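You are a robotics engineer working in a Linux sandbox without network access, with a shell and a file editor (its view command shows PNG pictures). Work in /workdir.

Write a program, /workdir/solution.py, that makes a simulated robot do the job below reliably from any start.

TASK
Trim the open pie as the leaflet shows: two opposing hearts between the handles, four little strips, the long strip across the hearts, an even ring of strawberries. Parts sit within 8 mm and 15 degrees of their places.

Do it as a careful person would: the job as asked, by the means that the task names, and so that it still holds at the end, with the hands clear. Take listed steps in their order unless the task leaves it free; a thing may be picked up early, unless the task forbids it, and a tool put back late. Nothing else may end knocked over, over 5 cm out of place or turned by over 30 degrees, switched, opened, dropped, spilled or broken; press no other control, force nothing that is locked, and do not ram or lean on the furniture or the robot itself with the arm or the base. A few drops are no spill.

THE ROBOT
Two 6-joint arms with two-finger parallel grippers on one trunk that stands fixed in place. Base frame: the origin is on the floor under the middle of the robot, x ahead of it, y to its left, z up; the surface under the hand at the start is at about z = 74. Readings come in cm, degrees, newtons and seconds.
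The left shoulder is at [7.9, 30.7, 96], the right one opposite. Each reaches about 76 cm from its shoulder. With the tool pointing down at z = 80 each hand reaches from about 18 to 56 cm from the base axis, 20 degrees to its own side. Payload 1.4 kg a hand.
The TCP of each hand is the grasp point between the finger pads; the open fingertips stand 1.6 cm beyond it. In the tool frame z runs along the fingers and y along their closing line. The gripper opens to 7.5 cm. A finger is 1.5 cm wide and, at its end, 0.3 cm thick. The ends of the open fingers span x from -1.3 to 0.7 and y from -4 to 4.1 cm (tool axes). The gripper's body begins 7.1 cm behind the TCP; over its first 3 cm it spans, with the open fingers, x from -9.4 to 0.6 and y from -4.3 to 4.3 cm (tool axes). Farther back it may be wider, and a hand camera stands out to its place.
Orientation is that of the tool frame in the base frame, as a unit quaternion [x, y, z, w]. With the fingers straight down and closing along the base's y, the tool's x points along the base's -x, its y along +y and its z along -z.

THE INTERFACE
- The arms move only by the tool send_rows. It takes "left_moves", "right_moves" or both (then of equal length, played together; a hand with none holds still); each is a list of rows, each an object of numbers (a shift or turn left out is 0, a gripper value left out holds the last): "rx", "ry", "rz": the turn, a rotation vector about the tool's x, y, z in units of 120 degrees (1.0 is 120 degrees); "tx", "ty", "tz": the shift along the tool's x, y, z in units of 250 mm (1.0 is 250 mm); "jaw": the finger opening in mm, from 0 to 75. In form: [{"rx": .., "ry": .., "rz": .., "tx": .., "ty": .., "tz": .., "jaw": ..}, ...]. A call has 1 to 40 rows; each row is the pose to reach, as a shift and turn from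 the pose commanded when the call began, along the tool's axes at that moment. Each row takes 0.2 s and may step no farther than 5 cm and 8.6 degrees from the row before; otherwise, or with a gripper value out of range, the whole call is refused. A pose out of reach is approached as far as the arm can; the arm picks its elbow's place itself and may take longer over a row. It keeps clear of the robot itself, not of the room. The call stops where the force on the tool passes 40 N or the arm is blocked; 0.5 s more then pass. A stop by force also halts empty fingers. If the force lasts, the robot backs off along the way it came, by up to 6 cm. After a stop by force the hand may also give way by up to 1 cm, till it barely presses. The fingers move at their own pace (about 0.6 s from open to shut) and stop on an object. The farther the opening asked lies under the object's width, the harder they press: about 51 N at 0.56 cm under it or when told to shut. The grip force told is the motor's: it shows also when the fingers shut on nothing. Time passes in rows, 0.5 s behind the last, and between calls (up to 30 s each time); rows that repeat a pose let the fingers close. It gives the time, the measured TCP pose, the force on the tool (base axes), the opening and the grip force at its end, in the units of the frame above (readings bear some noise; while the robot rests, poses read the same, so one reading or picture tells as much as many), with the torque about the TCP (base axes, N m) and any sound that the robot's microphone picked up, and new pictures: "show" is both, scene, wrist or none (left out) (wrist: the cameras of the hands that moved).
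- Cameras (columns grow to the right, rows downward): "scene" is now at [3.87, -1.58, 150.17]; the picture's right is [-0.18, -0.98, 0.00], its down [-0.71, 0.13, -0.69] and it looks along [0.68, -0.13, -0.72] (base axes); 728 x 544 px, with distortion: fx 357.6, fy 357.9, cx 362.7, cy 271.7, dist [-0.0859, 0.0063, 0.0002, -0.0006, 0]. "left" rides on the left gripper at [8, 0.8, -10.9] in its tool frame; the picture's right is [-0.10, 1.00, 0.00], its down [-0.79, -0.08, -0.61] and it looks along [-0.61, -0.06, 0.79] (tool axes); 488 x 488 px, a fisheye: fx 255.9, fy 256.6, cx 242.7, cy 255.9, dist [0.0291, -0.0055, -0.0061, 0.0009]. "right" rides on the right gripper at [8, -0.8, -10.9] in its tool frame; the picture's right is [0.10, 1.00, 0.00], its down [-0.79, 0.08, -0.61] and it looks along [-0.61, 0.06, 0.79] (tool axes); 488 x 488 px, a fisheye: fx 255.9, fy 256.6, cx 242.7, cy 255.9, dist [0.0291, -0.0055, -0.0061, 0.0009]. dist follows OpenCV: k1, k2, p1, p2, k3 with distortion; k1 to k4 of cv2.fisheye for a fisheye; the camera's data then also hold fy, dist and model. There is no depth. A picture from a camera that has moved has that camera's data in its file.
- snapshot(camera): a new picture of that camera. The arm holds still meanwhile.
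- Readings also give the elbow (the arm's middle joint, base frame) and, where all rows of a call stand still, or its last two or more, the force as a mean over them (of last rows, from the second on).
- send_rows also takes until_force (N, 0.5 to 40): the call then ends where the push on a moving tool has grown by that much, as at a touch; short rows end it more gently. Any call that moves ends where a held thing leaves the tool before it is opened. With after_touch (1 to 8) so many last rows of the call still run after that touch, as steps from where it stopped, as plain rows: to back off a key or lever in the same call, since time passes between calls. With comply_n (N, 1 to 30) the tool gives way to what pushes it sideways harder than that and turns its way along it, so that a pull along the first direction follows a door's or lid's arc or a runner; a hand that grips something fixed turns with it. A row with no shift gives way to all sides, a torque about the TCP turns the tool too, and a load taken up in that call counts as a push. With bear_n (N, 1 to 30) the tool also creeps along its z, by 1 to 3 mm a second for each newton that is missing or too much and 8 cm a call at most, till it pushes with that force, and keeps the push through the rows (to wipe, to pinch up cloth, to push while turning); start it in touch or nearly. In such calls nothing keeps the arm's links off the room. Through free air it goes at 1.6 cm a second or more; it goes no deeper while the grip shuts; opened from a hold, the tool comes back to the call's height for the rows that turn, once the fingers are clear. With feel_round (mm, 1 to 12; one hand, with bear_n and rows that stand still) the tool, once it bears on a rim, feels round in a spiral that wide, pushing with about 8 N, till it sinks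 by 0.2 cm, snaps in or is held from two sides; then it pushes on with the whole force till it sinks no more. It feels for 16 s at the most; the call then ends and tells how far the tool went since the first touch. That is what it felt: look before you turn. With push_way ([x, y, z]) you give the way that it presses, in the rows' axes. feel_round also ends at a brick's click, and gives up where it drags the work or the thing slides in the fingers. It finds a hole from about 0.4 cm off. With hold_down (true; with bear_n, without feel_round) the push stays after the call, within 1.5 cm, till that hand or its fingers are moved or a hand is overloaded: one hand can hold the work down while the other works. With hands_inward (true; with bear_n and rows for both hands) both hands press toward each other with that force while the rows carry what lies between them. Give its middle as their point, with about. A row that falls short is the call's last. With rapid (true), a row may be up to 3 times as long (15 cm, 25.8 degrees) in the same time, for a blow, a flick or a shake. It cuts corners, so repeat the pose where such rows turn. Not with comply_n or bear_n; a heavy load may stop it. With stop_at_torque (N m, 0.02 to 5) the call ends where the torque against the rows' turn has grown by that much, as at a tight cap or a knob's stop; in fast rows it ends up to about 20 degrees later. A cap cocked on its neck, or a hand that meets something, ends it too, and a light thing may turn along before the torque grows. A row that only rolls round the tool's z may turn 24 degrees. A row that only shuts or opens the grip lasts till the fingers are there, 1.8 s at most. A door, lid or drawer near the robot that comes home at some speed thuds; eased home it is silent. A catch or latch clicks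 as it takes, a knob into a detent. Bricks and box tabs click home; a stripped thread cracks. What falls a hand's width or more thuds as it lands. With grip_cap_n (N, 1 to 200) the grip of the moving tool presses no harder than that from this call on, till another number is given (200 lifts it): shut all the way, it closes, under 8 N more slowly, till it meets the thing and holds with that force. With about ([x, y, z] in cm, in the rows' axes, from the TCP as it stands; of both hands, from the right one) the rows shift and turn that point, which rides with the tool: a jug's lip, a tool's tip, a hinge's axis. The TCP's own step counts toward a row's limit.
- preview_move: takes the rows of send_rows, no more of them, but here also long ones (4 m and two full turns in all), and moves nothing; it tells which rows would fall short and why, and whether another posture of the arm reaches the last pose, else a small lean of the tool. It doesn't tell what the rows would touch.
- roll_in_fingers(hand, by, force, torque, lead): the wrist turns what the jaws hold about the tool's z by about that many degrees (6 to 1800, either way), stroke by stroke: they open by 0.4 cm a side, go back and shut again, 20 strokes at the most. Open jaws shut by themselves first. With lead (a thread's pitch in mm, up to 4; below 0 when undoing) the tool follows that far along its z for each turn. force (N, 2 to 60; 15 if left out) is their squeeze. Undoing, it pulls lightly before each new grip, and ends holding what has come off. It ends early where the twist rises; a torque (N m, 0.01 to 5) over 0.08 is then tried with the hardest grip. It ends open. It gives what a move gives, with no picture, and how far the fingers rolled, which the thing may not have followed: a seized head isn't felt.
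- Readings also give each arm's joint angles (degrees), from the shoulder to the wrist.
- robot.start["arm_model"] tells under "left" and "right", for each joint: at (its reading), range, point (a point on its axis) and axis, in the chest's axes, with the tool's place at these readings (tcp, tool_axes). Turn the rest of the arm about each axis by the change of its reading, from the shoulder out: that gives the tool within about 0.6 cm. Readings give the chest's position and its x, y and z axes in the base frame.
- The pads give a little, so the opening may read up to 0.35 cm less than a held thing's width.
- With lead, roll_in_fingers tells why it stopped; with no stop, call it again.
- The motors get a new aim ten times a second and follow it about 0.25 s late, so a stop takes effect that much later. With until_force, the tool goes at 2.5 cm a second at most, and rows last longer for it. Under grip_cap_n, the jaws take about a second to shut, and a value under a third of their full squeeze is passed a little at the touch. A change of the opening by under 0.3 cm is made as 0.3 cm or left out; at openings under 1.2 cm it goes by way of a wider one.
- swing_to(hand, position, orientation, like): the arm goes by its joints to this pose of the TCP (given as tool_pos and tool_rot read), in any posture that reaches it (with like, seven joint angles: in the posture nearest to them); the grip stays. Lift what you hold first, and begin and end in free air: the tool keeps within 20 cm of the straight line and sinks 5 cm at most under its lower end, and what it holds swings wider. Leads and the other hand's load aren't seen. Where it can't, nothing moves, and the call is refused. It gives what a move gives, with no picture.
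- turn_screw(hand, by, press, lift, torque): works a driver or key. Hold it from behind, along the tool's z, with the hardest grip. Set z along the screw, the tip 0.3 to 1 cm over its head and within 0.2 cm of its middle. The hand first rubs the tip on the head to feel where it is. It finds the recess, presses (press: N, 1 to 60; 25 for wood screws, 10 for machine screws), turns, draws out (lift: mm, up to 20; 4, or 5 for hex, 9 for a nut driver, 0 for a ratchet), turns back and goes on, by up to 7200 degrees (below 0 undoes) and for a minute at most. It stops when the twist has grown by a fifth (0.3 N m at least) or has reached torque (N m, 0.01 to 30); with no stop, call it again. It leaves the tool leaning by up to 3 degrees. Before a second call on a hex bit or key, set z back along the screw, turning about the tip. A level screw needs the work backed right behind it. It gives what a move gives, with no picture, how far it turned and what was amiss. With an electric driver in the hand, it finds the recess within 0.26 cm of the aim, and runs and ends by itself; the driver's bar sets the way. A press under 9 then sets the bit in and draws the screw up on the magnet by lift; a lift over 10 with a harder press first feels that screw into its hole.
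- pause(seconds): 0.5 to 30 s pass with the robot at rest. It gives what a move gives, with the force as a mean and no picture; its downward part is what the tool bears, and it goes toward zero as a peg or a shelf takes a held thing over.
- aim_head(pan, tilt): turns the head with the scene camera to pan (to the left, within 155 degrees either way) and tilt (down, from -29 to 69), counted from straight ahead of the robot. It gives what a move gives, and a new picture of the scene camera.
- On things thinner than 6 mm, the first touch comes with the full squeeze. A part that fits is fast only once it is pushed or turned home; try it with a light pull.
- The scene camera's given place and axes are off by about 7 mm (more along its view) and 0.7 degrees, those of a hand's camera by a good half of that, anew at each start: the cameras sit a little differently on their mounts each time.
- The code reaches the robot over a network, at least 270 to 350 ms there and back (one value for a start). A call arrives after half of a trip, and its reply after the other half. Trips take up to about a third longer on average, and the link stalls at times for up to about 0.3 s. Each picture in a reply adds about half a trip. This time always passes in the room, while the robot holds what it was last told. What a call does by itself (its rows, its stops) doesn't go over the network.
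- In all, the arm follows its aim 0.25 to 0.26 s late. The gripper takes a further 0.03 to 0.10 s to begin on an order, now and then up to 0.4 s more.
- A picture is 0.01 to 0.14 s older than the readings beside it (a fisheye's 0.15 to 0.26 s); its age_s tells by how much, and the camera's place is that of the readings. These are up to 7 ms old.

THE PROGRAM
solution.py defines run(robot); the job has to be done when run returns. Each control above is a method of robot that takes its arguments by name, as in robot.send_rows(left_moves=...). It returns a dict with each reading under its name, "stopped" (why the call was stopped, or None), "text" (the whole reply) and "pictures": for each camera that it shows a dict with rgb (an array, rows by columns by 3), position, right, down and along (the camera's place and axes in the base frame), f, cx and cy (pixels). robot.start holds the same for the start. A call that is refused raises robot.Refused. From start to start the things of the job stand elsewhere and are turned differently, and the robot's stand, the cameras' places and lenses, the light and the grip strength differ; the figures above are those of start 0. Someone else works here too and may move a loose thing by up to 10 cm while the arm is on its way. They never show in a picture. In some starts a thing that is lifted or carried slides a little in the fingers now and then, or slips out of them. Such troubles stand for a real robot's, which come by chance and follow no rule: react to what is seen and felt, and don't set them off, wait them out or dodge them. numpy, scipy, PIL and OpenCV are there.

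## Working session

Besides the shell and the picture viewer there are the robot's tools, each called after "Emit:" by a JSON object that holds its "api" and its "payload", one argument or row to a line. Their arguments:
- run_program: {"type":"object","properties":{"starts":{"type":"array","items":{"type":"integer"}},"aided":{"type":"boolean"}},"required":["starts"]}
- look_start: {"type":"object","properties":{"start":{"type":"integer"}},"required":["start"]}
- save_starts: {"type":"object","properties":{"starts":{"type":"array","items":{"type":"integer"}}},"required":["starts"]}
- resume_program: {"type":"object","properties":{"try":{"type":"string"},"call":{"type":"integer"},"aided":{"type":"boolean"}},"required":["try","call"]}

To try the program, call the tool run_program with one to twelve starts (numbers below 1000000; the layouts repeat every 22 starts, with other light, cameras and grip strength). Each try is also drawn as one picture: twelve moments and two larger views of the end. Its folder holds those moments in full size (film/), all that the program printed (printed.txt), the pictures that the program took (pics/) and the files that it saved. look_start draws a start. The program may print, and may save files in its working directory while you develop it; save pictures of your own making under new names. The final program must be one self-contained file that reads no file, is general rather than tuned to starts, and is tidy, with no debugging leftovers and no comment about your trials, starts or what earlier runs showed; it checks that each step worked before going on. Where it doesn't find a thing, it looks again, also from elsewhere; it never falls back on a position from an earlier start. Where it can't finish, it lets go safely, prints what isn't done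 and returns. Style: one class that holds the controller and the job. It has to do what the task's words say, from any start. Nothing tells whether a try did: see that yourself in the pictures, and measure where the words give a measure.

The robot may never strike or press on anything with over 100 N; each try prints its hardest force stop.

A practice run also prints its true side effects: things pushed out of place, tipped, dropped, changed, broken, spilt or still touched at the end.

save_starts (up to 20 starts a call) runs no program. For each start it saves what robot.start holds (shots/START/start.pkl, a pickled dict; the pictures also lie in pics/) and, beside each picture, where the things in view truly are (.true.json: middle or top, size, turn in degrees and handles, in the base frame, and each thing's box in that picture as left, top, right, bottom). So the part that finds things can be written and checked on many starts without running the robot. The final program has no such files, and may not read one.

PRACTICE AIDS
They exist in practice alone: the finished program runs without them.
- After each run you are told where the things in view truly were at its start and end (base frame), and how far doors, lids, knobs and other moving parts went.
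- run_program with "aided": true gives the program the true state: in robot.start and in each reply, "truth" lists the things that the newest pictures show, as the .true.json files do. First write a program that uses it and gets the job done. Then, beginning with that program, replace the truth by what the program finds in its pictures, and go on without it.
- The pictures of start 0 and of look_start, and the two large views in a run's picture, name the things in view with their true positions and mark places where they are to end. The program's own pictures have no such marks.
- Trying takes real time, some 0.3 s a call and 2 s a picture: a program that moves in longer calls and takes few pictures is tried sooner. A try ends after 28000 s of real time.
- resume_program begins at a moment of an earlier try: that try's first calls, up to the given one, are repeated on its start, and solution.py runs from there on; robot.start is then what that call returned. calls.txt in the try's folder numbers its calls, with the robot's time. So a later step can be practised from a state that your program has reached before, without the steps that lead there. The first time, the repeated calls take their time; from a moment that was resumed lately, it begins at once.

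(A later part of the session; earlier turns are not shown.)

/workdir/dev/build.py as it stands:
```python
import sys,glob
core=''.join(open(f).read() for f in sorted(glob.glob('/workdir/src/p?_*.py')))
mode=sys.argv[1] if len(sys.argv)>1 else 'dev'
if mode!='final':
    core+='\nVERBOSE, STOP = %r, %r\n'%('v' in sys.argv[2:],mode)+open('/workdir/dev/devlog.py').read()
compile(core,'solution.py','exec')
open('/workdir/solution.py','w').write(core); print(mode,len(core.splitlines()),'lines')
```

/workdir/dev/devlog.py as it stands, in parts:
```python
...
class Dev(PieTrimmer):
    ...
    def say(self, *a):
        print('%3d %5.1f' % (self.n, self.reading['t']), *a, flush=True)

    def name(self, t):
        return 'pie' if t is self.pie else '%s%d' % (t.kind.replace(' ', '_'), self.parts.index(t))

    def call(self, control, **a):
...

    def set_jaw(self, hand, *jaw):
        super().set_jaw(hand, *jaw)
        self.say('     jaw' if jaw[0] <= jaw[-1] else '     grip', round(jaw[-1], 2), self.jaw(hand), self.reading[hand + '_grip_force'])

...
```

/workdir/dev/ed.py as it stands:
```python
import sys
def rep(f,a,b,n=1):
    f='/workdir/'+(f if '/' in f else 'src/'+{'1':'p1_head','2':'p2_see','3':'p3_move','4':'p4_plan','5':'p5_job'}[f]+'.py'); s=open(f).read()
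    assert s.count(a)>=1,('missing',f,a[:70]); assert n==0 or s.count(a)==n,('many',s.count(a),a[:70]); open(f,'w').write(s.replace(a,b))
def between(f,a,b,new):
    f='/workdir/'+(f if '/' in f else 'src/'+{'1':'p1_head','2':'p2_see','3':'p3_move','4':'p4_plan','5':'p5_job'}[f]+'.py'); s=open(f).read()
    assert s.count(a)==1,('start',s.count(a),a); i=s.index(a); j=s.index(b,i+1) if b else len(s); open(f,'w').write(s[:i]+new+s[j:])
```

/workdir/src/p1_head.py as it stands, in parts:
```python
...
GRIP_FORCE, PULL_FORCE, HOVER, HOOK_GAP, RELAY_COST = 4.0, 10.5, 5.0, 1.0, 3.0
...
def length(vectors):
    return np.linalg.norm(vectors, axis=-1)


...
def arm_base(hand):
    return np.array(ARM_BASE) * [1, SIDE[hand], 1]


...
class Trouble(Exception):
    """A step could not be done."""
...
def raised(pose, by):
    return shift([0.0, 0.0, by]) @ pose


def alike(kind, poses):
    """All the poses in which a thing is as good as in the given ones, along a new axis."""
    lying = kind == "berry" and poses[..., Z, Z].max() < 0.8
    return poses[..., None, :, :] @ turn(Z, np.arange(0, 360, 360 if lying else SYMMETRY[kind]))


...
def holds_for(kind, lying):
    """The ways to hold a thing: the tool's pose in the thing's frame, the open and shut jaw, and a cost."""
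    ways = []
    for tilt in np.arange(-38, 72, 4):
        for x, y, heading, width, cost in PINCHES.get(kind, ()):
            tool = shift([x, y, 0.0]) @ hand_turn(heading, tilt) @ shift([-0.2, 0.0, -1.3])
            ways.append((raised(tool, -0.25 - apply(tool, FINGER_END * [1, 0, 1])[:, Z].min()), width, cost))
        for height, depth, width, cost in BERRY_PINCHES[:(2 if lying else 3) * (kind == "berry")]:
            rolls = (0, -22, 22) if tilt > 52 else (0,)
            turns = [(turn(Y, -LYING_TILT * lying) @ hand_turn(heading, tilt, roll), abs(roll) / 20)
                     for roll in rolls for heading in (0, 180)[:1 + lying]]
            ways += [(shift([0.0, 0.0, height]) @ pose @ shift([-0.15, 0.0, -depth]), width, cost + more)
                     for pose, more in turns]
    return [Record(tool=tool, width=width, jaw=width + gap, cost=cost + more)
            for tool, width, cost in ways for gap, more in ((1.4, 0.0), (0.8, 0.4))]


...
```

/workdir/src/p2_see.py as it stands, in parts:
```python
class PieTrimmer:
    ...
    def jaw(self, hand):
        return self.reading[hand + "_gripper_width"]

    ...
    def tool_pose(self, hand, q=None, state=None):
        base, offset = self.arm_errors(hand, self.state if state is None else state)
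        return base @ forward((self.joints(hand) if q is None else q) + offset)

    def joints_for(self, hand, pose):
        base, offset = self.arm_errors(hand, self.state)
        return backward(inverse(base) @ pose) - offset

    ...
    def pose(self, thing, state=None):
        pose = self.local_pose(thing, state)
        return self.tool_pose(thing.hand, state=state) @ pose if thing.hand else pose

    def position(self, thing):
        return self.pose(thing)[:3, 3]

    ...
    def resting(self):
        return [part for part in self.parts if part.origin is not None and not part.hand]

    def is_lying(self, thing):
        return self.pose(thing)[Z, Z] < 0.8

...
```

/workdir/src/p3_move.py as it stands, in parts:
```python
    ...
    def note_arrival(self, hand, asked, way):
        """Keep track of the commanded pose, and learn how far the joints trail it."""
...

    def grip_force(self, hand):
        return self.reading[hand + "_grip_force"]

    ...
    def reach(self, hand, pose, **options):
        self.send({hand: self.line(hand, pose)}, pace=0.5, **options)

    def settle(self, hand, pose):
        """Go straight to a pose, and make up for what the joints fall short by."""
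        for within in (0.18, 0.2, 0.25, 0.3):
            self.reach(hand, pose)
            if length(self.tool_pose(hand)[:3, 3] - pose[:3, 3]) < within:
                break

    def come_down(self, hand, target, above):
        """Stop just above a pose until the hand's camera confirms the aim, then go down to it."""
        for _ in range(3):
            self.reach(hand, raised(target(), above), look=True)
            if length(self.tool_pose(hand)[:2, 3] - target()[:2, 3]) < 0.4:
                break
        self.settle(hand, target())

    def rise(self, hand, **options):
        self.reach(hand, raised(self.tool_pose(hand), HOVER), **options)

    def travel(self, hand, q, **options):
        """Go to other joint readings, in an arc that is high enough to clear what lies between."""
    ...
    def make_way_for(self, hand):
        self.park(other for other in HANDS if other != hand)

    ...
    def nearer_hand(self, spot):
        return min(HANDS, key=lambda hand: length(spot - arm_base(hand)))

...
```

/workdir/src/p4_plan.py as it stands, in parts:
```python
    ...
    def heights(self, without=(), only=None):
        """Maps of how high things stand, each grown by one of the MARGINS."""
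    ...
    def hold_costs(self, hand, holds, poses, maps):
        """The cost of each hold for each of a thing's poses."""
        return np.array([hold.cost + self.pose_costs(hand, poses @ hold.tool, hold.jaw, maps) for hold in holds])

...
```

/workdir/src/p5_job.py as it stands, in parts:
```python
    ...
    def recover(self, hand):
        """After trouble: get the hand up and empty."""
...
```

```bash
cd /workdir; cat > /tmp/e.py <<'E'
import sys; sys.path.insert(0,'/workdir/dev')
from ed import *
between('3','    def set_jaw(','    def grip_force(','''    def set_jaw(self, hand, *openings, **options):
        rows = [{"jaw": 10.0 * min(jaw, 7.5)} for jaw in (*openings, openings[-1])]
        self.call("send_rows", **{hand + "_moves": rows}, show="none", **options)
        self.note_arrival(hand, self.arms[hand].command, np.zeros(6))

''')
rep('dev/devlog.py','''    def set_jaw(self, hand, *jaw):
        super().set_jaw(hand, *jaw)''','''    def set_jaw(self, hand, *jaw, **o):
        super().set_jaw(hand, *jaw, **o)''')
rep('dev/build.py','''compile(core''','''if mode.startswith('x'):
    core+=open('/workdir/dev/%s.py'%mode).read()
compile(core''')
E
python /tmp/e.py; cat > dev/xgrip.py <<'E'


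class Dev(Dev):
    def G(self, hand, rows, cap):
        t = self.reading['t']
        self.call('send_rows', **{hand + '_moves': [{'jaw': 10.0 * j} for j in rows]}, show='none', grip_cap_n=cap)
        self.note_arrival(hand, self.arms[hand].command, np.zeros(6))
        return '%.2f/%.1f%s' % (self.jaw(hand), self.grip_force(hand), '!' * bool(self.reading['stopped']))

    def fetch_pie(self):
        seed = int(abs(self.robot.start['left_tool_pos'][0]) * 100)
        hand = 'right'
        for cap in (200, 3):
            self.say('AIR', cap, *['%.2f>%s' % (j, self.G(hand, [j], cap)) for j in (2.5, 1.5, 1.15, 0.95, 0.85, 0.75, 2.0, 0.9, 2.0, 0.9, 5.0, 3.8, 3.7, 3.5)])
        berries = sorted([p for p in self.resting() if p.kind == 'berry' and not self.is_lying(p)], key=lambda p: length(self.position(p) - arm_base('right')))[:4]
        for i, thing in enumerate([p for p in self.resting() if p.kind != 'berry'] + berries):
            holds = [h for h in holds_for(thing.kind, False) if h.width in (4.23, 1.4, 1.1, 2.7)]
            starts, maps = alike(thing.kind, self.pose(thing)), self.heights([thing])
            hand = self.nearer_hand(self.position(thing))
            costs = self.hold_costs(hand, holds, starts, maps)
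            k, s = np.unravel_index(np.argmin(costs), costs.shape)
            if not np.isfinite(costs[k, s]):
                continue
            hold, start = holds[k], starts[s]
            target = lambda: max(alike(thing.kind, self.pose(thing)), key=lambda pose: np.sum(pose[:3, :3] * start[:3, :3])) @ hold.tool
            try:
                self.make_way_for(hand)
                self.travel(hand, self.joints_for(hand, raised(target(), HOVER)), jaw=hold.jaw, look=True)
                self.come_down(hand, target, 2.5 if thing.kind == "berry" else 1.5)
                w = hold.width
                give = {4.23: 0.42, 1.4: 0.2, 1.1: 0.17, 2.7: 0.15}[w]
                m = (seed + i) % 5
                out = []
                for rep in range(5):
                    if m == 0:
                        o = self.G(hand, [0.0], 1.5)
                    elif m == 1:
                        o = self.G(hand, [w - give], 3)
                    elif m == 2:
                        o = self.G(hand, [w - give], 200)
                    elif m == 3:
                        self.G(hand, [w - give + 0.33 * (1 + (w > 4))], 200)
                        if w > 4:
                            self.G(hand, [w - give + 0.33], 200)
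                        o = self.G(hand, [w - give], 200)
                    elif m == 4:
                        o = self.G(hand, [w - give], 6)
                    self.call('send_rows', **{hand + '_moves': [{}] * 3}, show='wrist' if rep in (0, 4) else 'none')
                    out.append('%s~%.2f/%.1f' % (o, self.jaw(hand), self.grip_force(hand)))
                    self.G(hand, [hold.jaw], 200)
                self.say('GRIP', 'm%d' % m, self.name(thing), self.position(thing)[:2].round(), '%.2f' % (w - give), *out)
                self.rise(hand, look=True)
            except Trouble as e:
                print('Trouble', e)
                self.recover(hand)
        raise Trouble('stop')


def run(robot):
    import contextlib
    with open('log.txt', 'w') as f, contextlib.redirect_stdout(f):
        Dev(robot).run()
E
python dev/build.py xgrip
```

```text
xgrip 1585 lines
```

Emit:
{"api": "run_program", "payload": {
  "starts": [0,1,2,3,4,6]
}}

```text
start 0: the program ran to its end; ended at 536 s after 288 calls; force stops 0; side effects: tart berry1 broken; tart berry8 broken; picture: runs/018_start0/film.png
truly, at the start (base frame, cm): thick pastry heart middle [54.6, 26.0, 75.2], turned 99.0 degrees; thick pastry heart middle [51.4, 17.1, 75.2], turned -90.0 degrees; little pastry strip middle [44.4, 29.2, 75.2], turned -12.0 degrees; little pastry strip middle [43.7, 24.5, 75.2], turned -4.0 degrees; little pastry strip middle [42.0, 20.9, 75.2], turned -34.0 degrees; little pastry strip middle [42.4, 15.2, 75.2], turned -4.0 degrees; long pastry strip middle [45.2, 9.7, 75.2], turned -6.0 degrees; hulled strawberry middle [68.6, -54.0, 75.7], turned 51.0 degrees; hulled strawberry middle [37.2, -33.3, 75.7], turned -60.0 degrees; hulled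 strawberry middle [72.6, -48.3, 75.7], turned 127.0 degrees; hulled strawberry middle [49.0, -51.1, 76.5], turned 86.0 degrees; hulled strawberry middle [28.8, -32.9, 75.7], turned -19.0 degrees; hulled strawberry middle [48.7, -64.0, 75.7], turned 172.0 degrees; hulled strawberry middle [54.9, -43.3, 76.5], turned 178.0 degrees; hulled strawberry middle [71.7, -61.1, 75.7], turned 73.0 degrees; hulled strawberry middle [35.6, -21.1, 75.7], turned -87.0 degrees
truly, at the end (base frame, cm): thick pastry heart middle [54.6, 25.4, 75.2], turned 99.0 degrees; thick pastry heart middle [52.1, 17.3, 75.2], turned -88.0 degrees; little pastry strip middle [45.0, 29.0, 75.2], turned -12.0 degrees; little pastry strip middle [44.5, 25.2, 75.2], turned -4.0 degrees; little pastry strip middle [42.5, 20.8, 75.2], turned -33.0 degrees; little pastry strip middle [43.1, 15.8, 75.2], turned -4.0 degrees; long pastry strip middle [45.9, 10.1, 75.2], turned -6.0 degrees; hulled strawberry middle [68.6, -54.0, 75.7], turned 51.0 degrees; hulled strawberry middle [37.2, -33.5, 75.7], turned -61.0 degrees; hulled strawberry middle [72.6, -48.3, 75.7], turned 127.0 degrees; hulled strawberry middle [48.9, -51.4, 76.5], turned 88.0 degrees; hulled strawberry middle [28.9, -32.9, 75.7], turned -19.0 degrees; hulled strawberry middle [48.7, -64.0, 75.7], turned 172.0 degrees; hulled strawberry middle [54.9, -43.3, 76.5], turned 178.0 degrees; hulled strawberry middle [71.7, -61.1, 75.7], turned 73.0 degrees; hulled strawberry middle [35.6, -21.0, 75.7], turned -86.0 degrees

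start 1: the program ran to its end; ended at 553 s after 297 calls; force stops 0; side effects: tart heart1 broken; tart bit0 broken; tart bit3 broken; tart berry7 broken; picture: runs/018_start1/film.png
truly, at the start (base frame, cm): thick pastry heart middle [54.3, 27.8, 75.2], turned -75.0 degrees; thick pastry heart middle [55.4, 21.5, 75.2], turned -158.0 degrees; little pastry strip middle [45.0, 24.9, 75.2], turned -137.0 degrees; little pastry strip middle [47.2, 22.3, 75.2], turned 27.0 degrees; little pastry strip middle [49.1, 18.0, 75.2], turned 19.0 degrees; little pastry strip middle [49.8, 13.9, 75.2], turned -122.0 degrees; long pastry strip middle [56.3, 10.5, 75.2], turned 25.0 degrees; hulled strawberry middle [48.8, -30.0, 75.2], turned 46.0 degrees; hulled strawberry middle [68.8, -54.7, 75.7], turned 19.0 degrees; hulled strawberry middle [36.8, -33.7, 75.7], turned -103.0 degrees; hulled strawberry middle [73.7, -33.9, 75.7], turned -175.0 degrees; hulled strawberry middle [42.0, -33.0, 75.7], turned -153.0 degrees; hulled strawberry middle [37.5, -26.4, 75.7], turned -39.0 degrees; hulled strawberry middle [51.6, -44.1, 76.5], turned 76.0 degrees; hulled strawberry middle [38.9, -47.5, 75.7], turned 132.0 degrees; hulled strawberry middle [69.2, -35.5, 75.2], turned -89.0 degrees
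truly, at the end (base frame, cm): thick pastry heart middle [54.6, 28.4, 75.2], turned -72.0 degrees; thick pastry heart middle [55.3, 21.0, 75.2], turned -160.0 degrees; little pastry strip middle [45.7, 25.2, 75.2], turned -137.0 degrees; little pastry strip middle [47.6, 22.7, 75.2], turned 29.0 degrees; little pastry strip middle [49.5, 18.4, 75.2], turned 20.0 degrees; little pastry strip middle [49.9, 14.7, 75.2], turned -121.0 degrees; long pastry strip middle [56.6, 11.1, 75.2], turned 26.0 degrees; hulled strawberry middle [48.8, -30.0, 75.2], turned 46.0 degrees; hulled strawberry middle [68.8, -54.7, 75.7], turned 19.0 degrees; hulled strawberry middle [36.9, -33.7, 75.7], turned -103.0 degrees; hulled strawberry middle [73.7, -33.9, 75.7], turned -175.0 degrees; hulled strawberry middle [42.0, -33.0, 75.7], turned -153.0 degrees; hulled strawberry middle [37.5, -26.4, 75.7], turned -39.0 degrees; hulled strawberry middle [51.6, -44.1, 76.5], turned 76.0 degrees; hulled strawberry middle [38.9, -47.5, 75.7], turned 131.0 degrees; hulled strawberry middle [69.2, -35.5, 75.2], turned -89.0 degrees

start 2: the program ran to its end; ended at 539 s after 287 calls; force stops 0; side effects: tart heart1 broken; tart bit1 broken; tart berry2 broken; picture: runs/018_start2/film.png
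truly, at the start (base frame, cm): thick pastry heart middle [54.9, 43.0, 75.2], turned -112.0 degrees; thick pastry heart middle [51.2, 35.6, 75.2], turned -98.0 degrees; little pastry strip middle [46.0, 48.5, 75.2], turned -20.0 degrees; little pastry strip middle [44.7, 44.0, 75.2], turned -12.0 degrees; little pastry strip middle [43.4, 39.4, 75.2], turned -20.0 degrees; little pastry strip middle [42.0, 34.9, 75.2], turned -12.0 degrees; long pastry strip middle [44.1, 29.1, 75.2], turned -14.0 degrees; hulled strawberry middle [70.2, -23.6, 75.7], turned 51.0 degrees; hulled strawberry middle [58.3, -16.9, 76.5], turned -105.0 degrees; hulled strawberry middle [44.3, -8.1, 75.7], turned 87.0 degrees; hulled strawberry middle [39.7, -28.5, 75.7], turned 177.0 degrees; hulled strawberry middle [72.0, -18.4, 75.7], turned -178.0 degrees; hulled strawberry middle [57.5, -47.7, 75.7], turned 7.0 degrees; hulled strawberry middle [43.3, -38.9, 75.7], turned -131.0 degrees; hulled strawberry middle [33.4, -22.1, 75.7], turned 68.0 degrees; hulled strawberry middle [50.3, -17.1, 76.5], turned 162.0 degrees
truly, at the end (base frame, cm): thick pastry heart middle [54.6, 43.9, 75.2], turned -114.0 degrees; thick pastry heart middle [50.9, 36.6, 75.2], turned -100.0 degrees; little pastry strip middle [46.1, 50.2, 75.2], turned -22.0 degrees; little pastry strip middle [44.2, 43.5, 75.2], turned -11.0 degrees; little pastry strip middle [43.0, 40.5, 75.2], turned -20.0 degrees; little pastry strip middle [41.7, 36.1, 75.2], turned -13.0 degrees; long pastry strip middle [43.7, 30.0, 75.2], turned -15.0 degrees; hulled strawberry middle [70.2, -23.6, 75.7], turned 51.0 degrees; hulled strawberry middle [58.3, -16.9, 76.5], turned -105.0 degrees; hulled strawberry middle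 [44.3, -8.1, 75.7], turned 87.0 degrees; hulled strawberry middle [39.7, -28.5, 75.7], turned 177.0 degrees; hulled strawberry middle [72.0, -18.4, 75.7], turned -178.0 degrees; hulled strawberry middle [57.5, -47.7, 75.7], turned 7.0 degrees; hulled strawberry middle [43.3, -38.7, 75.7], turned -131.0 degrees; hulled strawberry middle [33.4, -22.1, 75.7], turned 68.0 degrees; hulled strawberry middle [50.3, -17.1, 76.5], turned 162.0 degrees

start 3: the program ran to its end; ended at 533 s after 282 calls; force stops 0; side effects: tart heart1 broken; tart band broken; tart berry6 broken; tart berry8 broken; picture: runs/018_start3/film.png
truly, at the start (base frame, cm): thick pastry heart middle [57.8, 35.4, 75.2], turned -117.0 degrees; thick pastry heart middle [55.0, 27.5, 75.2], turned -101.0 degrees; little pastry strip middle [50.5, 40.6, 75.2], turned -23.0 degrees; little pastry strip middle [48.9, 36.2, 75.2], turned -15.0 degrees; little pastry strip middle [47.4, 31.7, 75.2], turned -23.0 degrees; little pastry strip middle [45.8, 27.3, 75.2], turned -15.0 degrees; long pastry strip middle [45.5, 20.7, 75.2], turned 133.0 degrees; hulled strawberry middle [52.1, -44.5, 76.5], turned -139.0 degrees; hulled strawberry middle [71.8, -39.6, 75.7], turned 129.0 degrees; hulled strawberry middle [64.5, -40.4, 76.5], turned -166.0 degrees; hulled strawberry middle [72.3, -29.7, 75.7], turned -141.0 degrees; hulled strawberry middle [28.1, -29.7, 75.7], turned -14.0 degrees; hulled strawberry middle [49.7, -51.3, 75.7], turned -38.0 degrees; hulled strawberry middle [38.8, -46.8, 75.7], turned -65.0 degrees; hulled strawberry middle [61.2, -33.6, 76.5], turned -80.0 degrees; hulled strawberry middle [35.5, -38.4, 75.7], turned -142.0 degrees
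truly, at the end (base frame, cm): thick pastry heart middle [57.0, 34.5, 75.2], turned -117.0 degrees; thick pastry heart middle [54.1, 27.9, 75.2], turned -101.0 degrees; little pastry strip middle [49.0, 40.9, 75.2], turned -21.0 degrees; little pastry strip middle [47.6, 36.2, 75.2], turned -12.0 degrees; little pastry strip middle [46.6, 32.4, 75.2], turned -21.0 degrees; little pastry strip middle [45.0, 27.2, 75.2], turned -13.0 degrees; long pastry strip middle [45.4, 21.1, 75.2], turned 136.0 degrees; hulled strawberry middle [52.0, -44.7, 76.5], turned -140.0 degrees; hulled strawberry middle [71.8, -39.6, 75.7], turned 129.0 degrees; hulled strawberry middle [64.5, -40.4, 76.5], turned -166.0 degrees; hulled strawberry middle [72.3, -29.7, 75.7], turned -141.0 degrees; hulled strawberry middle [28.1, -29.8, 75.7], turned -14.0 degrees; hulled strawberry middle [49.7, -51.3, 75.7], turned -38.0 degrees; hulled strawberry middle [38.8, -46.9, 75.7], turned -66.0 degrees; hulled strawberry middle [61.2, -33.6, 76.5], turned -80.0 degrees; hulled strawberry middle [35.5, -38.5, 75.7], turned -142.0 degrees

start 4: the program ran to its end; ended at 552 s after 293 calls; force stops 0; side effects: tart heart1 broken; tart bit1 broken; tart berry6 broken; picture: runs/018_start4/film.png
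truly, at the start (base frame, cm): thick pastry heart middle [63.2, 25.5, 75.2], turned -111.0 degrees; thick pastry heart middle [62.4, 15.6, 75.2], turned 71.0 degrees; little pastry strip middle [55.3, 29.9, 75.2], turned -17.0 degrees; little pastry strip middle [54.3, 25.3, 75.2], turned -9.0 degrees; little pastry strip middle [53.2, 20.7, 75.2], turned -17.0 degrees; little pastry strip middle [52.2, 16.1, 75.2], turned -9.0 degrees; long pastry strip middle [54.6, 10.5, 75.2], turned -11.0 degrees; hulled strawberry middle [51.2, -57.4, 76.5], turned 70.0 degrees; hulled strawberry middle [71.4, -38.2, 75.7], turned -154.0 degrees; hulled strawberry middle [43.8, -51.9, 75.2], turned -111.0 degrees; hulled strawberry middle [38.5, -65.3, 75.7], turned -141.0 degrees; hulled strawberry middle [58.8, -49.2, 76.5], turned -29.0 degrees; hulled strawberry middle [76.6, -40.5, 75.7], turned 167.0 degrees; hulled strawberry middle [43.9, -19.8, 75.7], turned 120.0 degrees; hulled strawberry middle [64.0, -64.2, 75.7], turned -142.0 degrees; hulled strawberry middle [36.9, -46.4, 75.7], turned 12.0 degrees
truly, at the end (base frame, cm): thick pastry heart middle [63.3, 25.4, 75.2], turned -112.0 degrees; thick pastry heart middle [62.6, 15.1, 75.2], turned 69.0 degrees; little pastry strip middle [55.3, 29.7, 75.2], turned -16.0 degrees; little pastry strip middle [54.3, 25.0, 75.2], turned -9.0 degrees; little pastry strip middle [57.5, 17.4, 75.2], turned -37.0 degrees; little pastry strip middle [52.2, 15.9, 75.2], turned -9.0 degrees; long pastry strip middle [54.7, 10.2, 75.2], turned -11.0 degrees; hulled strawberry middle [51.2, -57.4, 76.5], turned 70.0 degrees; hulled strawberry middle [71.4, -38.2, 75.7], turned -154.0 degrees; hulled strawberry middle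 [43.8, -51.9, 75.2], turned -111.0 degrees; hulled strawberry middle [38.4, -65.3, 75.7], turned -142.0 degrees; hulled strawberry middle [58.8, -49.2, 76.5], turned -29.0 degrees; hulled strawberry middle [76.6, -40.5, 75.7], turned 167.0 degrees; hulled strawberry middle [43.9, -19.8, 75.7], turned 120.0 degrees; hulled strawberry middle [64.0, -64.2, 75.7], turned -142.0 degrees; hulled strawberry middle [36.9, -46.3, 75.7], turned 13.0 degrees

start 6: the program ran to its end; ended at 561 s after 288 calls; force stops 0; side effects: tart heart0 broken; picture: runs/018_start6/film.png
truly, at the start (base frame, cm): thick pastry heart middle [57.4, 37.6, 75.2], turned -157.0 degrees; thick pastry heart middle [58.3, 28.4, 75.2], turned -87.0 degrees; little pastry strip middle [50.6, 39.9, 75.2], turned -9.0 degrees; little pastry strip middle [50.2, 35.2, 75.2], turned -1.0 degrees; little pastry strip middle [48.2, 32.1, 75.2], turned 0.0 degrees; little pastry strip middle [49.4, 25.9, 75.2], turned -1.0 degrees; long pastry strip middle [52.6, 20.6, 75.2], turned -3.0 degrees; hulled strawberry middle [53.9, -52.8, 75.7], turned 118.0 degrees; hulled strawberry middle [30.2, -37.5, 75.7], turned 61.0 degrees; hulled strawberry middle [32.5, -18.3, 75.7], turned -9.0 degrees; hulled strawberry middle [52.4, -42.4, 76.5], turned 147.0 degrees; hulled strawberry middle [76.8, -32.5, 75.7], turned -138.0 degrees; hulled strawberry middle [77.5, -26.8, 75.7], turned -138.0 degrees; hulled strawberry middle [65.1, -27.6, 76.5], turned -54.0 degrees; hulled strawberry middle [39.9, -19.5, 75.7], turned -160.0 degrees; hulled strawberry middle [71.1, -36.5, 75.7], turned 151.0 degrees
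truly, at the end (base frame, cm): thick pastry heart middle [57.2, 35.9, 75.2], turned -157.0 degrees; thick pastry heart middle [58.3, 26.4, 75.2], turned -81.0 degrees; little pastry strip middle [50.0, 37.3, 75.2], turned -6.0 degrees; little pastry strip middle [49.8, 33.0, 75.2], turned 2.0 degrees; little pastry strip middle [47.9, 29.6, 75.2], turned 2.0 degrees; little pastry strip middle [49.4, 24.4, 75.2], turned 0.0 degrees; long pastry strip middle [52.7, 19.0, 75.2], turned -1.0 degrees; hulled strawberry middle [53.9, -52.8, 75.7], turned 118.0 degrees; hulled strawberry middle [30.2, -37.5, 75.7], turned 62.0 degrees; hulled strawberry middle [32.6, -18.4, 75.7], turned -9.0 degrees; hulled strawberry middle [52.4, -42.4, 76.5], turned 147.0 degrees; hulled strawberry middle [76.8, -32.5, 75.7], turned -138.0 degrees; hulled strawberry middle [77.5, -26.8, 75.7], turned -138.0 degrees; hulled strawberry middle [65.1, -27.6, 76.5], turned -54.0 degrees; hulled strawberry middle [40.0, -19.5, 75.7], turned -159.0 degrees; hulled strawberry middle [71.1, -36.5, 75.7], turned 151.0 degrees
```

```bash
cd /workdir; grep -h AIR runs/018_start0/log.txt runs/018_start2/log.txt | cut -c11-; for s in 0 1 2 3 4 6; do grep -h GRIP runs/018_start$s/log.txt | sed "s/^.*GRIP/s$s/; s/little_strip/ls/; s/long_strip/L/; s/\[ */[/; s/\.  */,/; s/\.\]/]/"; done | sort -k2,2 -k5,5 | awk '{printf "%s %s %s %s %s:",$1,$2,$3,$4,$5; for(i=6;i<=NF;i++){split($i,a,"~"); split(a[1],b,"/"); split(a[2],c,"/"); d=b[1]-c[1]; if(d>0.03||d<-0.03||b[2]-c[2]>2) printf " %s",$i; else printf " %s",a[1]} print ""}'
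```

```text
AIR 200 2.50>2.52/0.1 1.50>1.50/0.0 1.15>1.09/0.1 0.95>0.88/0.1 0.85>0.88/0.0 0.75>0.88/0.2 2.00>1.97/0.0 0.90>0.95/0.0 2.00>1.97/0.0 0.90>0.92/0.1 5.00>4.96/0.0 3.80>3.77/0.1 3.70>3.77/0.1 3.50>3.47/0.1
AIR 3 2.50>2.31/0.0 1.50>1.36/0.0 1.15>1.09/0.1 0.95>0.99/0.0 0.85>0.78/0.1 0.75>0.78/0.1 2.00>2.01/0.0 0.90>0.99/0.0 2.00>2.01/0.0 0.90>0.99/0.1 5.00>5.00/0.0 3.80>3.71/0.1 3.70>3.71/0.0 3.50>3.60/0.1
AIR 200 2.50>2.50/0.0 1.50>1.49/0.0 1.15>1.10/0.1 0.95>0.96/0.0 0.85>0.96/0.0 0.75>0.77/0.1 2.00>1.97/0.1 0.90>0.96/0.0 2.00>1.97/0.0 0.90>0.94/0.1 5.00>5.04/0.1 3.80>3.84/0.1 3.70>3.84/0.0 3.50>3.53/0.0
AIR 3 2.50>2.52/0.1 1.50>1.32/0.0 1.15>1.15/0.1 0.95>1.01/0.0 0.85>0.77/0.1 0.75>0.77/0.0 2.00>1.97/0.1 0.90>0.96/0.0 2.00>1.97/0.0 0.90>0.91/0.1 5.00>4.99/0.0 3.80>3.82/0.1 3.70>3.82/0.1 3.50>3.50/0.0
s0 m0 L6 [47,10] 0.93: 1.05/1.9 0.99/2.5 1.02/2.4 1.05/1.4 0.99/2.8
s3 m0 L6 [47,20] 0.93: 0.99/2.8 0.93/4.3 1.06/0.7 0.96/0.7~0.42/54.4 0.46/4.0
s1 m0 ls2 [51,14] 1.20: 1.33/1.2 1.33/1.8 1.36/1.8~0.66/7.9 0.88/1.4 0.63/16.3
s2 m0 ls3 [47,44] 1.20: 0.91/14.9~0.60/6.3 0.43/53.8~0.55/5.7 0.43/53.9~0.55/6.0 0.43/54.6~0.55/5.2 0.41/55.0~0.55/5.6
s4 m0 ls3 [54,22] 1.20: 1.30/1.7 1.32/2.0 1.34/1.6 1.37/2.2 1.32/2.0
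s6 m0 ls4 [51,25] 1.20: 1.33/2.0 1.35/1.6 1.35/0.9 1.30/2.4 1.33/1.8
s1 m0 berry10 [37,-34] 2.55: 2.59/5.5 2.59/5.2 2.59/5.5 2.59/5.5 2.59/5.8
s2 m0 berry16 [41,-29] 2.55: 2.59/5.4 2.59/5.7 2.59/5.4 2.59/5.3 2.59/5.1
s4 m0 berry8 [37,-46] 2.55: 2.64/2.0 2.66/1.3 2.62/2.4 2.59/2.8 2.57/4.5
s6 m0 berry7 [41,-20] 2.55: 2.57/4.8 2.57/5.1 2.57/4.8 2.57/4.9 2.63/3.3
s0 m0 heart1 [56,26] 3.81: 4.11/1.5 4.08/1.5 4.11/1.7 4.15/1.4~4.11/1.0 4.15/1.4
s3 m0 heart1 [59,34] 3.81: 4.10/1.0 4.11/0.9 4.13/1.2 4.14/0.7 4.18/1.2
s0 m1 ls2 [45,25] 1.20: 1.29/2.3 1.16/6.2! 1.29/1.8~1.26/2.7 1.22/3.9 1.29/2.9
s1 m1 ls3 [46,25] 1.20: 1.29/1.8 1.26/3.6 1.19/5.0 1.33/2.2~1.19/0.0 1.01/0.2
s2 m1 ls4 [48,49] 1.20: 1.30/13.0~0.98/11.6 1.10/5.2 1.08/5.0 1.10/4.8 1.10/4.5
s3 m1 ls2 [50,36] 1.20: 1.20/10.3~1.26/0.0 1.20/1.8 1.22/1.1 1.09/3.4 1.23/1.5
s4 m1 ls4 [55,26] 1.20: 1.25/2.3 1.27/0.1! 1.03/0.0 1.25/0.1 1.25/0.1
s6 m1 ls5 [52,34] 1.20: 1.20/5.8!~1.17/6.5 1.25/3.4 1.30/2.4 1.27/2.6 1.30/1.4
s0 m1 berry13 [30,-33] 2.55: 2.58/4.2 2.58/4.3 2.58/4.3 2.58/5.3 2.62/2.9
s1 m1 berry12 [37,-27] 2.55: 2.62/3.3 2.62/3.1 2.62/4.5 2.59/5.6 2.59/4.7
s2 m1 berry12 [45,-40] 2.55: 2.59/4.8 2.59/5.0 2.59/5.4 2.59/5.0 2.59/5.5
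s3 m1 berry12 [28,-30] 2.55: 2.58/4.0 2.62/1.9 2.58/3.4 2.56/4.7 2.54/5.1!
s4 m1 berry9 [44,-19] 2.55: 2.57/4.5 2.54/4.5! 2.06/26.3~2.50/0.1 2.50/0.0 2.50/0.2
s6 m1 berry14 [49,-54] 2.55: 2.60/4.1 2.65/2.8 2.63/3.7 2.65/1.9 2.60/3.8
s6 m1 heart0 [59,37] 3.81: 4.13/1.4~3.85/1.4 3.85/1.6~3.80/2.6 3.87/2.2~3.69/4.9 3.80/1.8! 3.77/2.7
s6 m2 L6 [54,19] 0.93: 0.94/1.9 0.91/1.8 1.01/0.0 0.99/0.1 0.99/0.1~0.96/0.1
s0 m2 ls3 [44,16] 1.20: 1.22/3.5~1.26/3.3 1.16/6.7! 1.22/4.2 1.16/7.5! 1.22/3.7
s1 m2 ls4 [48,22] 1.20: 1.15/7.0 1.15/6.5 1.23/3.5 1.12/7.3! 1.15/6.8!
s2 m2 ls5 [44,35] 1.20: 1.15/6.3 1.15/6.4 1.18/5.0! 1.22/3.1 1.13/6.4!
s3 m2 ls3 [47,27] 1.20: 1.15/6.1 1.22/3.8 1.15/6.8 1.22/3.9! 1.15/5.9!
s4 m2 ls5 [53,17] 1.20: 1.15/5.9! 1.22/3.2! 1.15/5.8! 1.15/5.5 1.15/6.2
s0 m2 berry7 [36,-21] 2.55: 2.58/3.6 2.55/0.1! 2.55/0.1 2.55/0.0 2.55/0.0
s1 m2 berry7 [42,-34] 2.55: 2.55/7.8 2.62/4.0 2.62/4.6 2.62/5.5 2.62/5.4
s2 m2 berry9 [46,-9] 2.55: 2.57/6.8! 2.54/7.3! 2.57/6.9! 2.57/0.1! 2.57/0.1
s3 m2 berry10 [35,-39] 2.55: 2.53/7.8! 2.54/6.1! 2.54/0.1! 2.54/0.0 2.54/0.1
s4 m2 berry11 [38,-65] 2.55: 2.59/4.4 2.54/7.5! 2.62/4.1 2.59/4.3 2.54/6.5!
s2 m2 heart0 [57,43] 3.81: 3.79/3.7! 3.70/4.5! 3.96/2.5!~3.72/4.0 3.70/2.8! 3.65/4.6!
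s4 m2 heart0 [63,16] 3.81: 3.84/2.8 3.12/15.7!~3.79/0.8 3.82/0.5! 3.79/0.7! 3.79/0.3!
s6 m2 heart1 [60,28] 3.81: 3.82/3.6~3.85/3.8 3.80/4.5 3.85/3.1 3.82/4.1~3.85/3.5 3.77/4.6!
s2 m3 L6 [46,29] 0.93: 0.94/4.5 0.94/4.0! 0.94/3.9! 0.94/3.6! 0.96/3.9
s4 m3 L6 [55,11] 0.93: 0.94/3.8! 0.96/3.8! 0.96/3.0 0.96/3.7 0.96/2.6
s0 m3 ls4 [44,21] 1.20: 1.22/4.1 1.16/7.6! 1.22/3.5 1.16/6.5! 1.22/3.4
s1 m3 ls5 [50,18] 1.20: 1.23/3.7 1.15/6.8 1.15/6.1 1.15/5.8 1.23/3.9
s3 m3 ls4 [52,41] 1.20: 1.15/6.3 1.22/3.2 1.15/5.8! 1.22/3.6 1.12/8.0!
s6 m3 ls2 [52,40] 1.20: 1.25/3.1 1.17/6.9! 1.25/3.5 1.14/7.9! 1.22/4.7
s0 m3 berry9 [38,-33] 2.55: 2.55/0.2! 2.55/0.0 2.55/0.2 2.55/0.1 2.55/0.0
s1 m3 berry8 [39,-48] 2.55: 2.59/4.6 2.59/4.2 2.59/0.6! 2.59/0.0 2.59/0.0
s3 m3 berry11 [38,-48] 2.55: 2.54/0.2! 2.54/0.1 2.54/0.1 2.54/0.0 2.54/0.1
s6 m3 berry9 [31,-38] 2.55: 2.47/6.6! 2.50/7.0! 2.50/7.1! 2.50/7.4 2.50/7.4
s1 m3 heart0 [55,27] 3.81: 3.78/3.8! 3.78/4.3! 3.78/3.8! 3.78/3.9! 3.78/3.8!
s2 m3 heart1 [53,35] 3.81: 3.77/3.4! 3.84/1.4 3.72/1.9! 3.72/1.4! 3.72/1.6!
s4 m3 heart1 [64,26] 3.81: 3.79/3.2! 3.77/3.1! 3.74/3.2! 3.77/3.0! 3.74/3.3!
s1 m4 L6 [57,11] 0.93: 0.73/10.2~0.88/1.9 0.94/1.0 0.94/1.4 0.91/1.4 1.01/0.1
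s0 m4 ls5 [46,30] 1.20: 1.19/5.3 1.19/4.8! 1.26/3.2 1.22/3.4 1.19/6.3
s2 m4 ls2 [45,39] 1.20: 1.18/5.2 1.15/5.0 1.15/8.2 1.18/5.2 1.15/6.9
s3 m4 ls5 [49,32] 1.20: 1.17/5.3 1.14/7.3 1.17/5.2 1.17/7.4~1.14/6.5 1.17/6.3
s4 m4 ls2 [56,31] 1.20: 1.15/7.1 1.18/4.6 1.25/2.6 1.18/5.2 1.15/5.4
s6 m4 ls3 [50,32] 1.20: 1.20/5.8 1.20/6.2 1.20/7.3~1.17/6.9 1.20/9.6~1.17/7.7 1.17/6.6
s0 m4 berry14 [50,-51] 2.55: 2.52/8.5~2.48/7.6 2.55/4.0! 2.55/4.3! 2.48/8.0! 2.55/3.6!
s2 m4 berry8 [35,-23] 2.55: 2.54/6.5! 2.62/3.6 2.59/4.6 2.57/10.6~2.47/13.0 2.57/5.5
s3 m4 berry13 [51,-46] 2.55: 2.62/3.8 2.61/10.7~2.54/7.6 2.61/4.8 2.59/5.1 2.59/4.9
s4 m4 berry7 [40,-27] 2.55: 2.59/3.4 2.57/4.0 2.57/10.7~2.50/8.5 2.59/3.4 2.54/11.3~2.50/8.6
s6 m4 berry12 [34,-18] 2.55: 2.57/4.4 2.57/5.8 2.57/5.5 2.57/5.1 2.57/5.2
s0 m4 heart0 [53,17] 3.81: 3.91/7.8~3.81/5.0 3.81/6.1~3.77/4.9 3.81/6.4~3.77/4.9 3.77/2.5 3.81/1.3!
s1 m4 heart1 [56,21] 3.81: 3.92/10.1~3.85/2.9 3.67/5.3! 3.78/10.1~3.67/5.0 3.81/5.9~3.78/4.1 3.81/7.5~3.85/0.1
s3 m4 heart0 [56,26] 3.81: 3.81/6.5~3.74/4.1 3.79/6.4~3.76/4.3 3.98/3.7~3.79/0.0 3.74/2.0 3.76/1.7!
```

```bash
cd /workdir; cat > /tmp/e.py <<'E'
import sys; sys.path.insert(0,'/workdir/dev')
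from ed import *
rep('1','raised(tool, -0.25 - apply','raised(tool, -0.17 - apply')
between('dev/xgrip.py','        for cap in (200, 3):','        berries =','')
between('dev/xgrip.py','                give = {','                self.rise(hand, look=True)','''                M = {4.23: [('cap', 1), ('cap', 2), ('cap', 3.2), ('pos', 0.25)], 2.7: [('cap', 1), ('cap', 2), ('cap', 3.5), ('cap', 1)],
                     1.4: [('pos', 0.16), ('pos1', 0.16), ('pos', 0.12), ('cap', 1)], 1.1: [('pos', 0.16), ('pos', 0.13)]}[w]
                m, v = M[(seed + i) % len(M)]
                out = []
                for rep in range(11):
                    if m == 'cap':
                        o = self.G(hand, [0.0], v)
                    elif m == 'pos':
                        self.G(hand, [w - v + 0.36], 200)
                        o = self.G(hand, [w - v], 200)
                    else:
                        o = self.G(hand, [w - v + 0.72, w - v + 0.36, w - v + 0.36, w - v], 200)
                    if rep < 2:
                        here = self.tool_pose(hand)
                        try:
                            self.reach(hand, raised(here, 2.5))
                        except Trouble:
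                            o += 'SLIP'
                        self.settle(hand, here)
                    else:
                        self.call('send_rows', **{hand + '_moves': [{}] * 3}, show='none')
                    out.append('%s~%.2f/%.1f' % (o, self.jaw(hand), self.grip_force(hand)))
                    self.G(hand, [hold.jaw], 200)
                self.say('GRIP', '%s%s' % (m, v), self.name(thing), '%.0f,%.0f' % tuple(self.position(thing)[:2]), hand[0], *out)
''')
E
python /tmp/e.py; python dev/build.py xgrip
```

```text
xgrip 1586 lines
```

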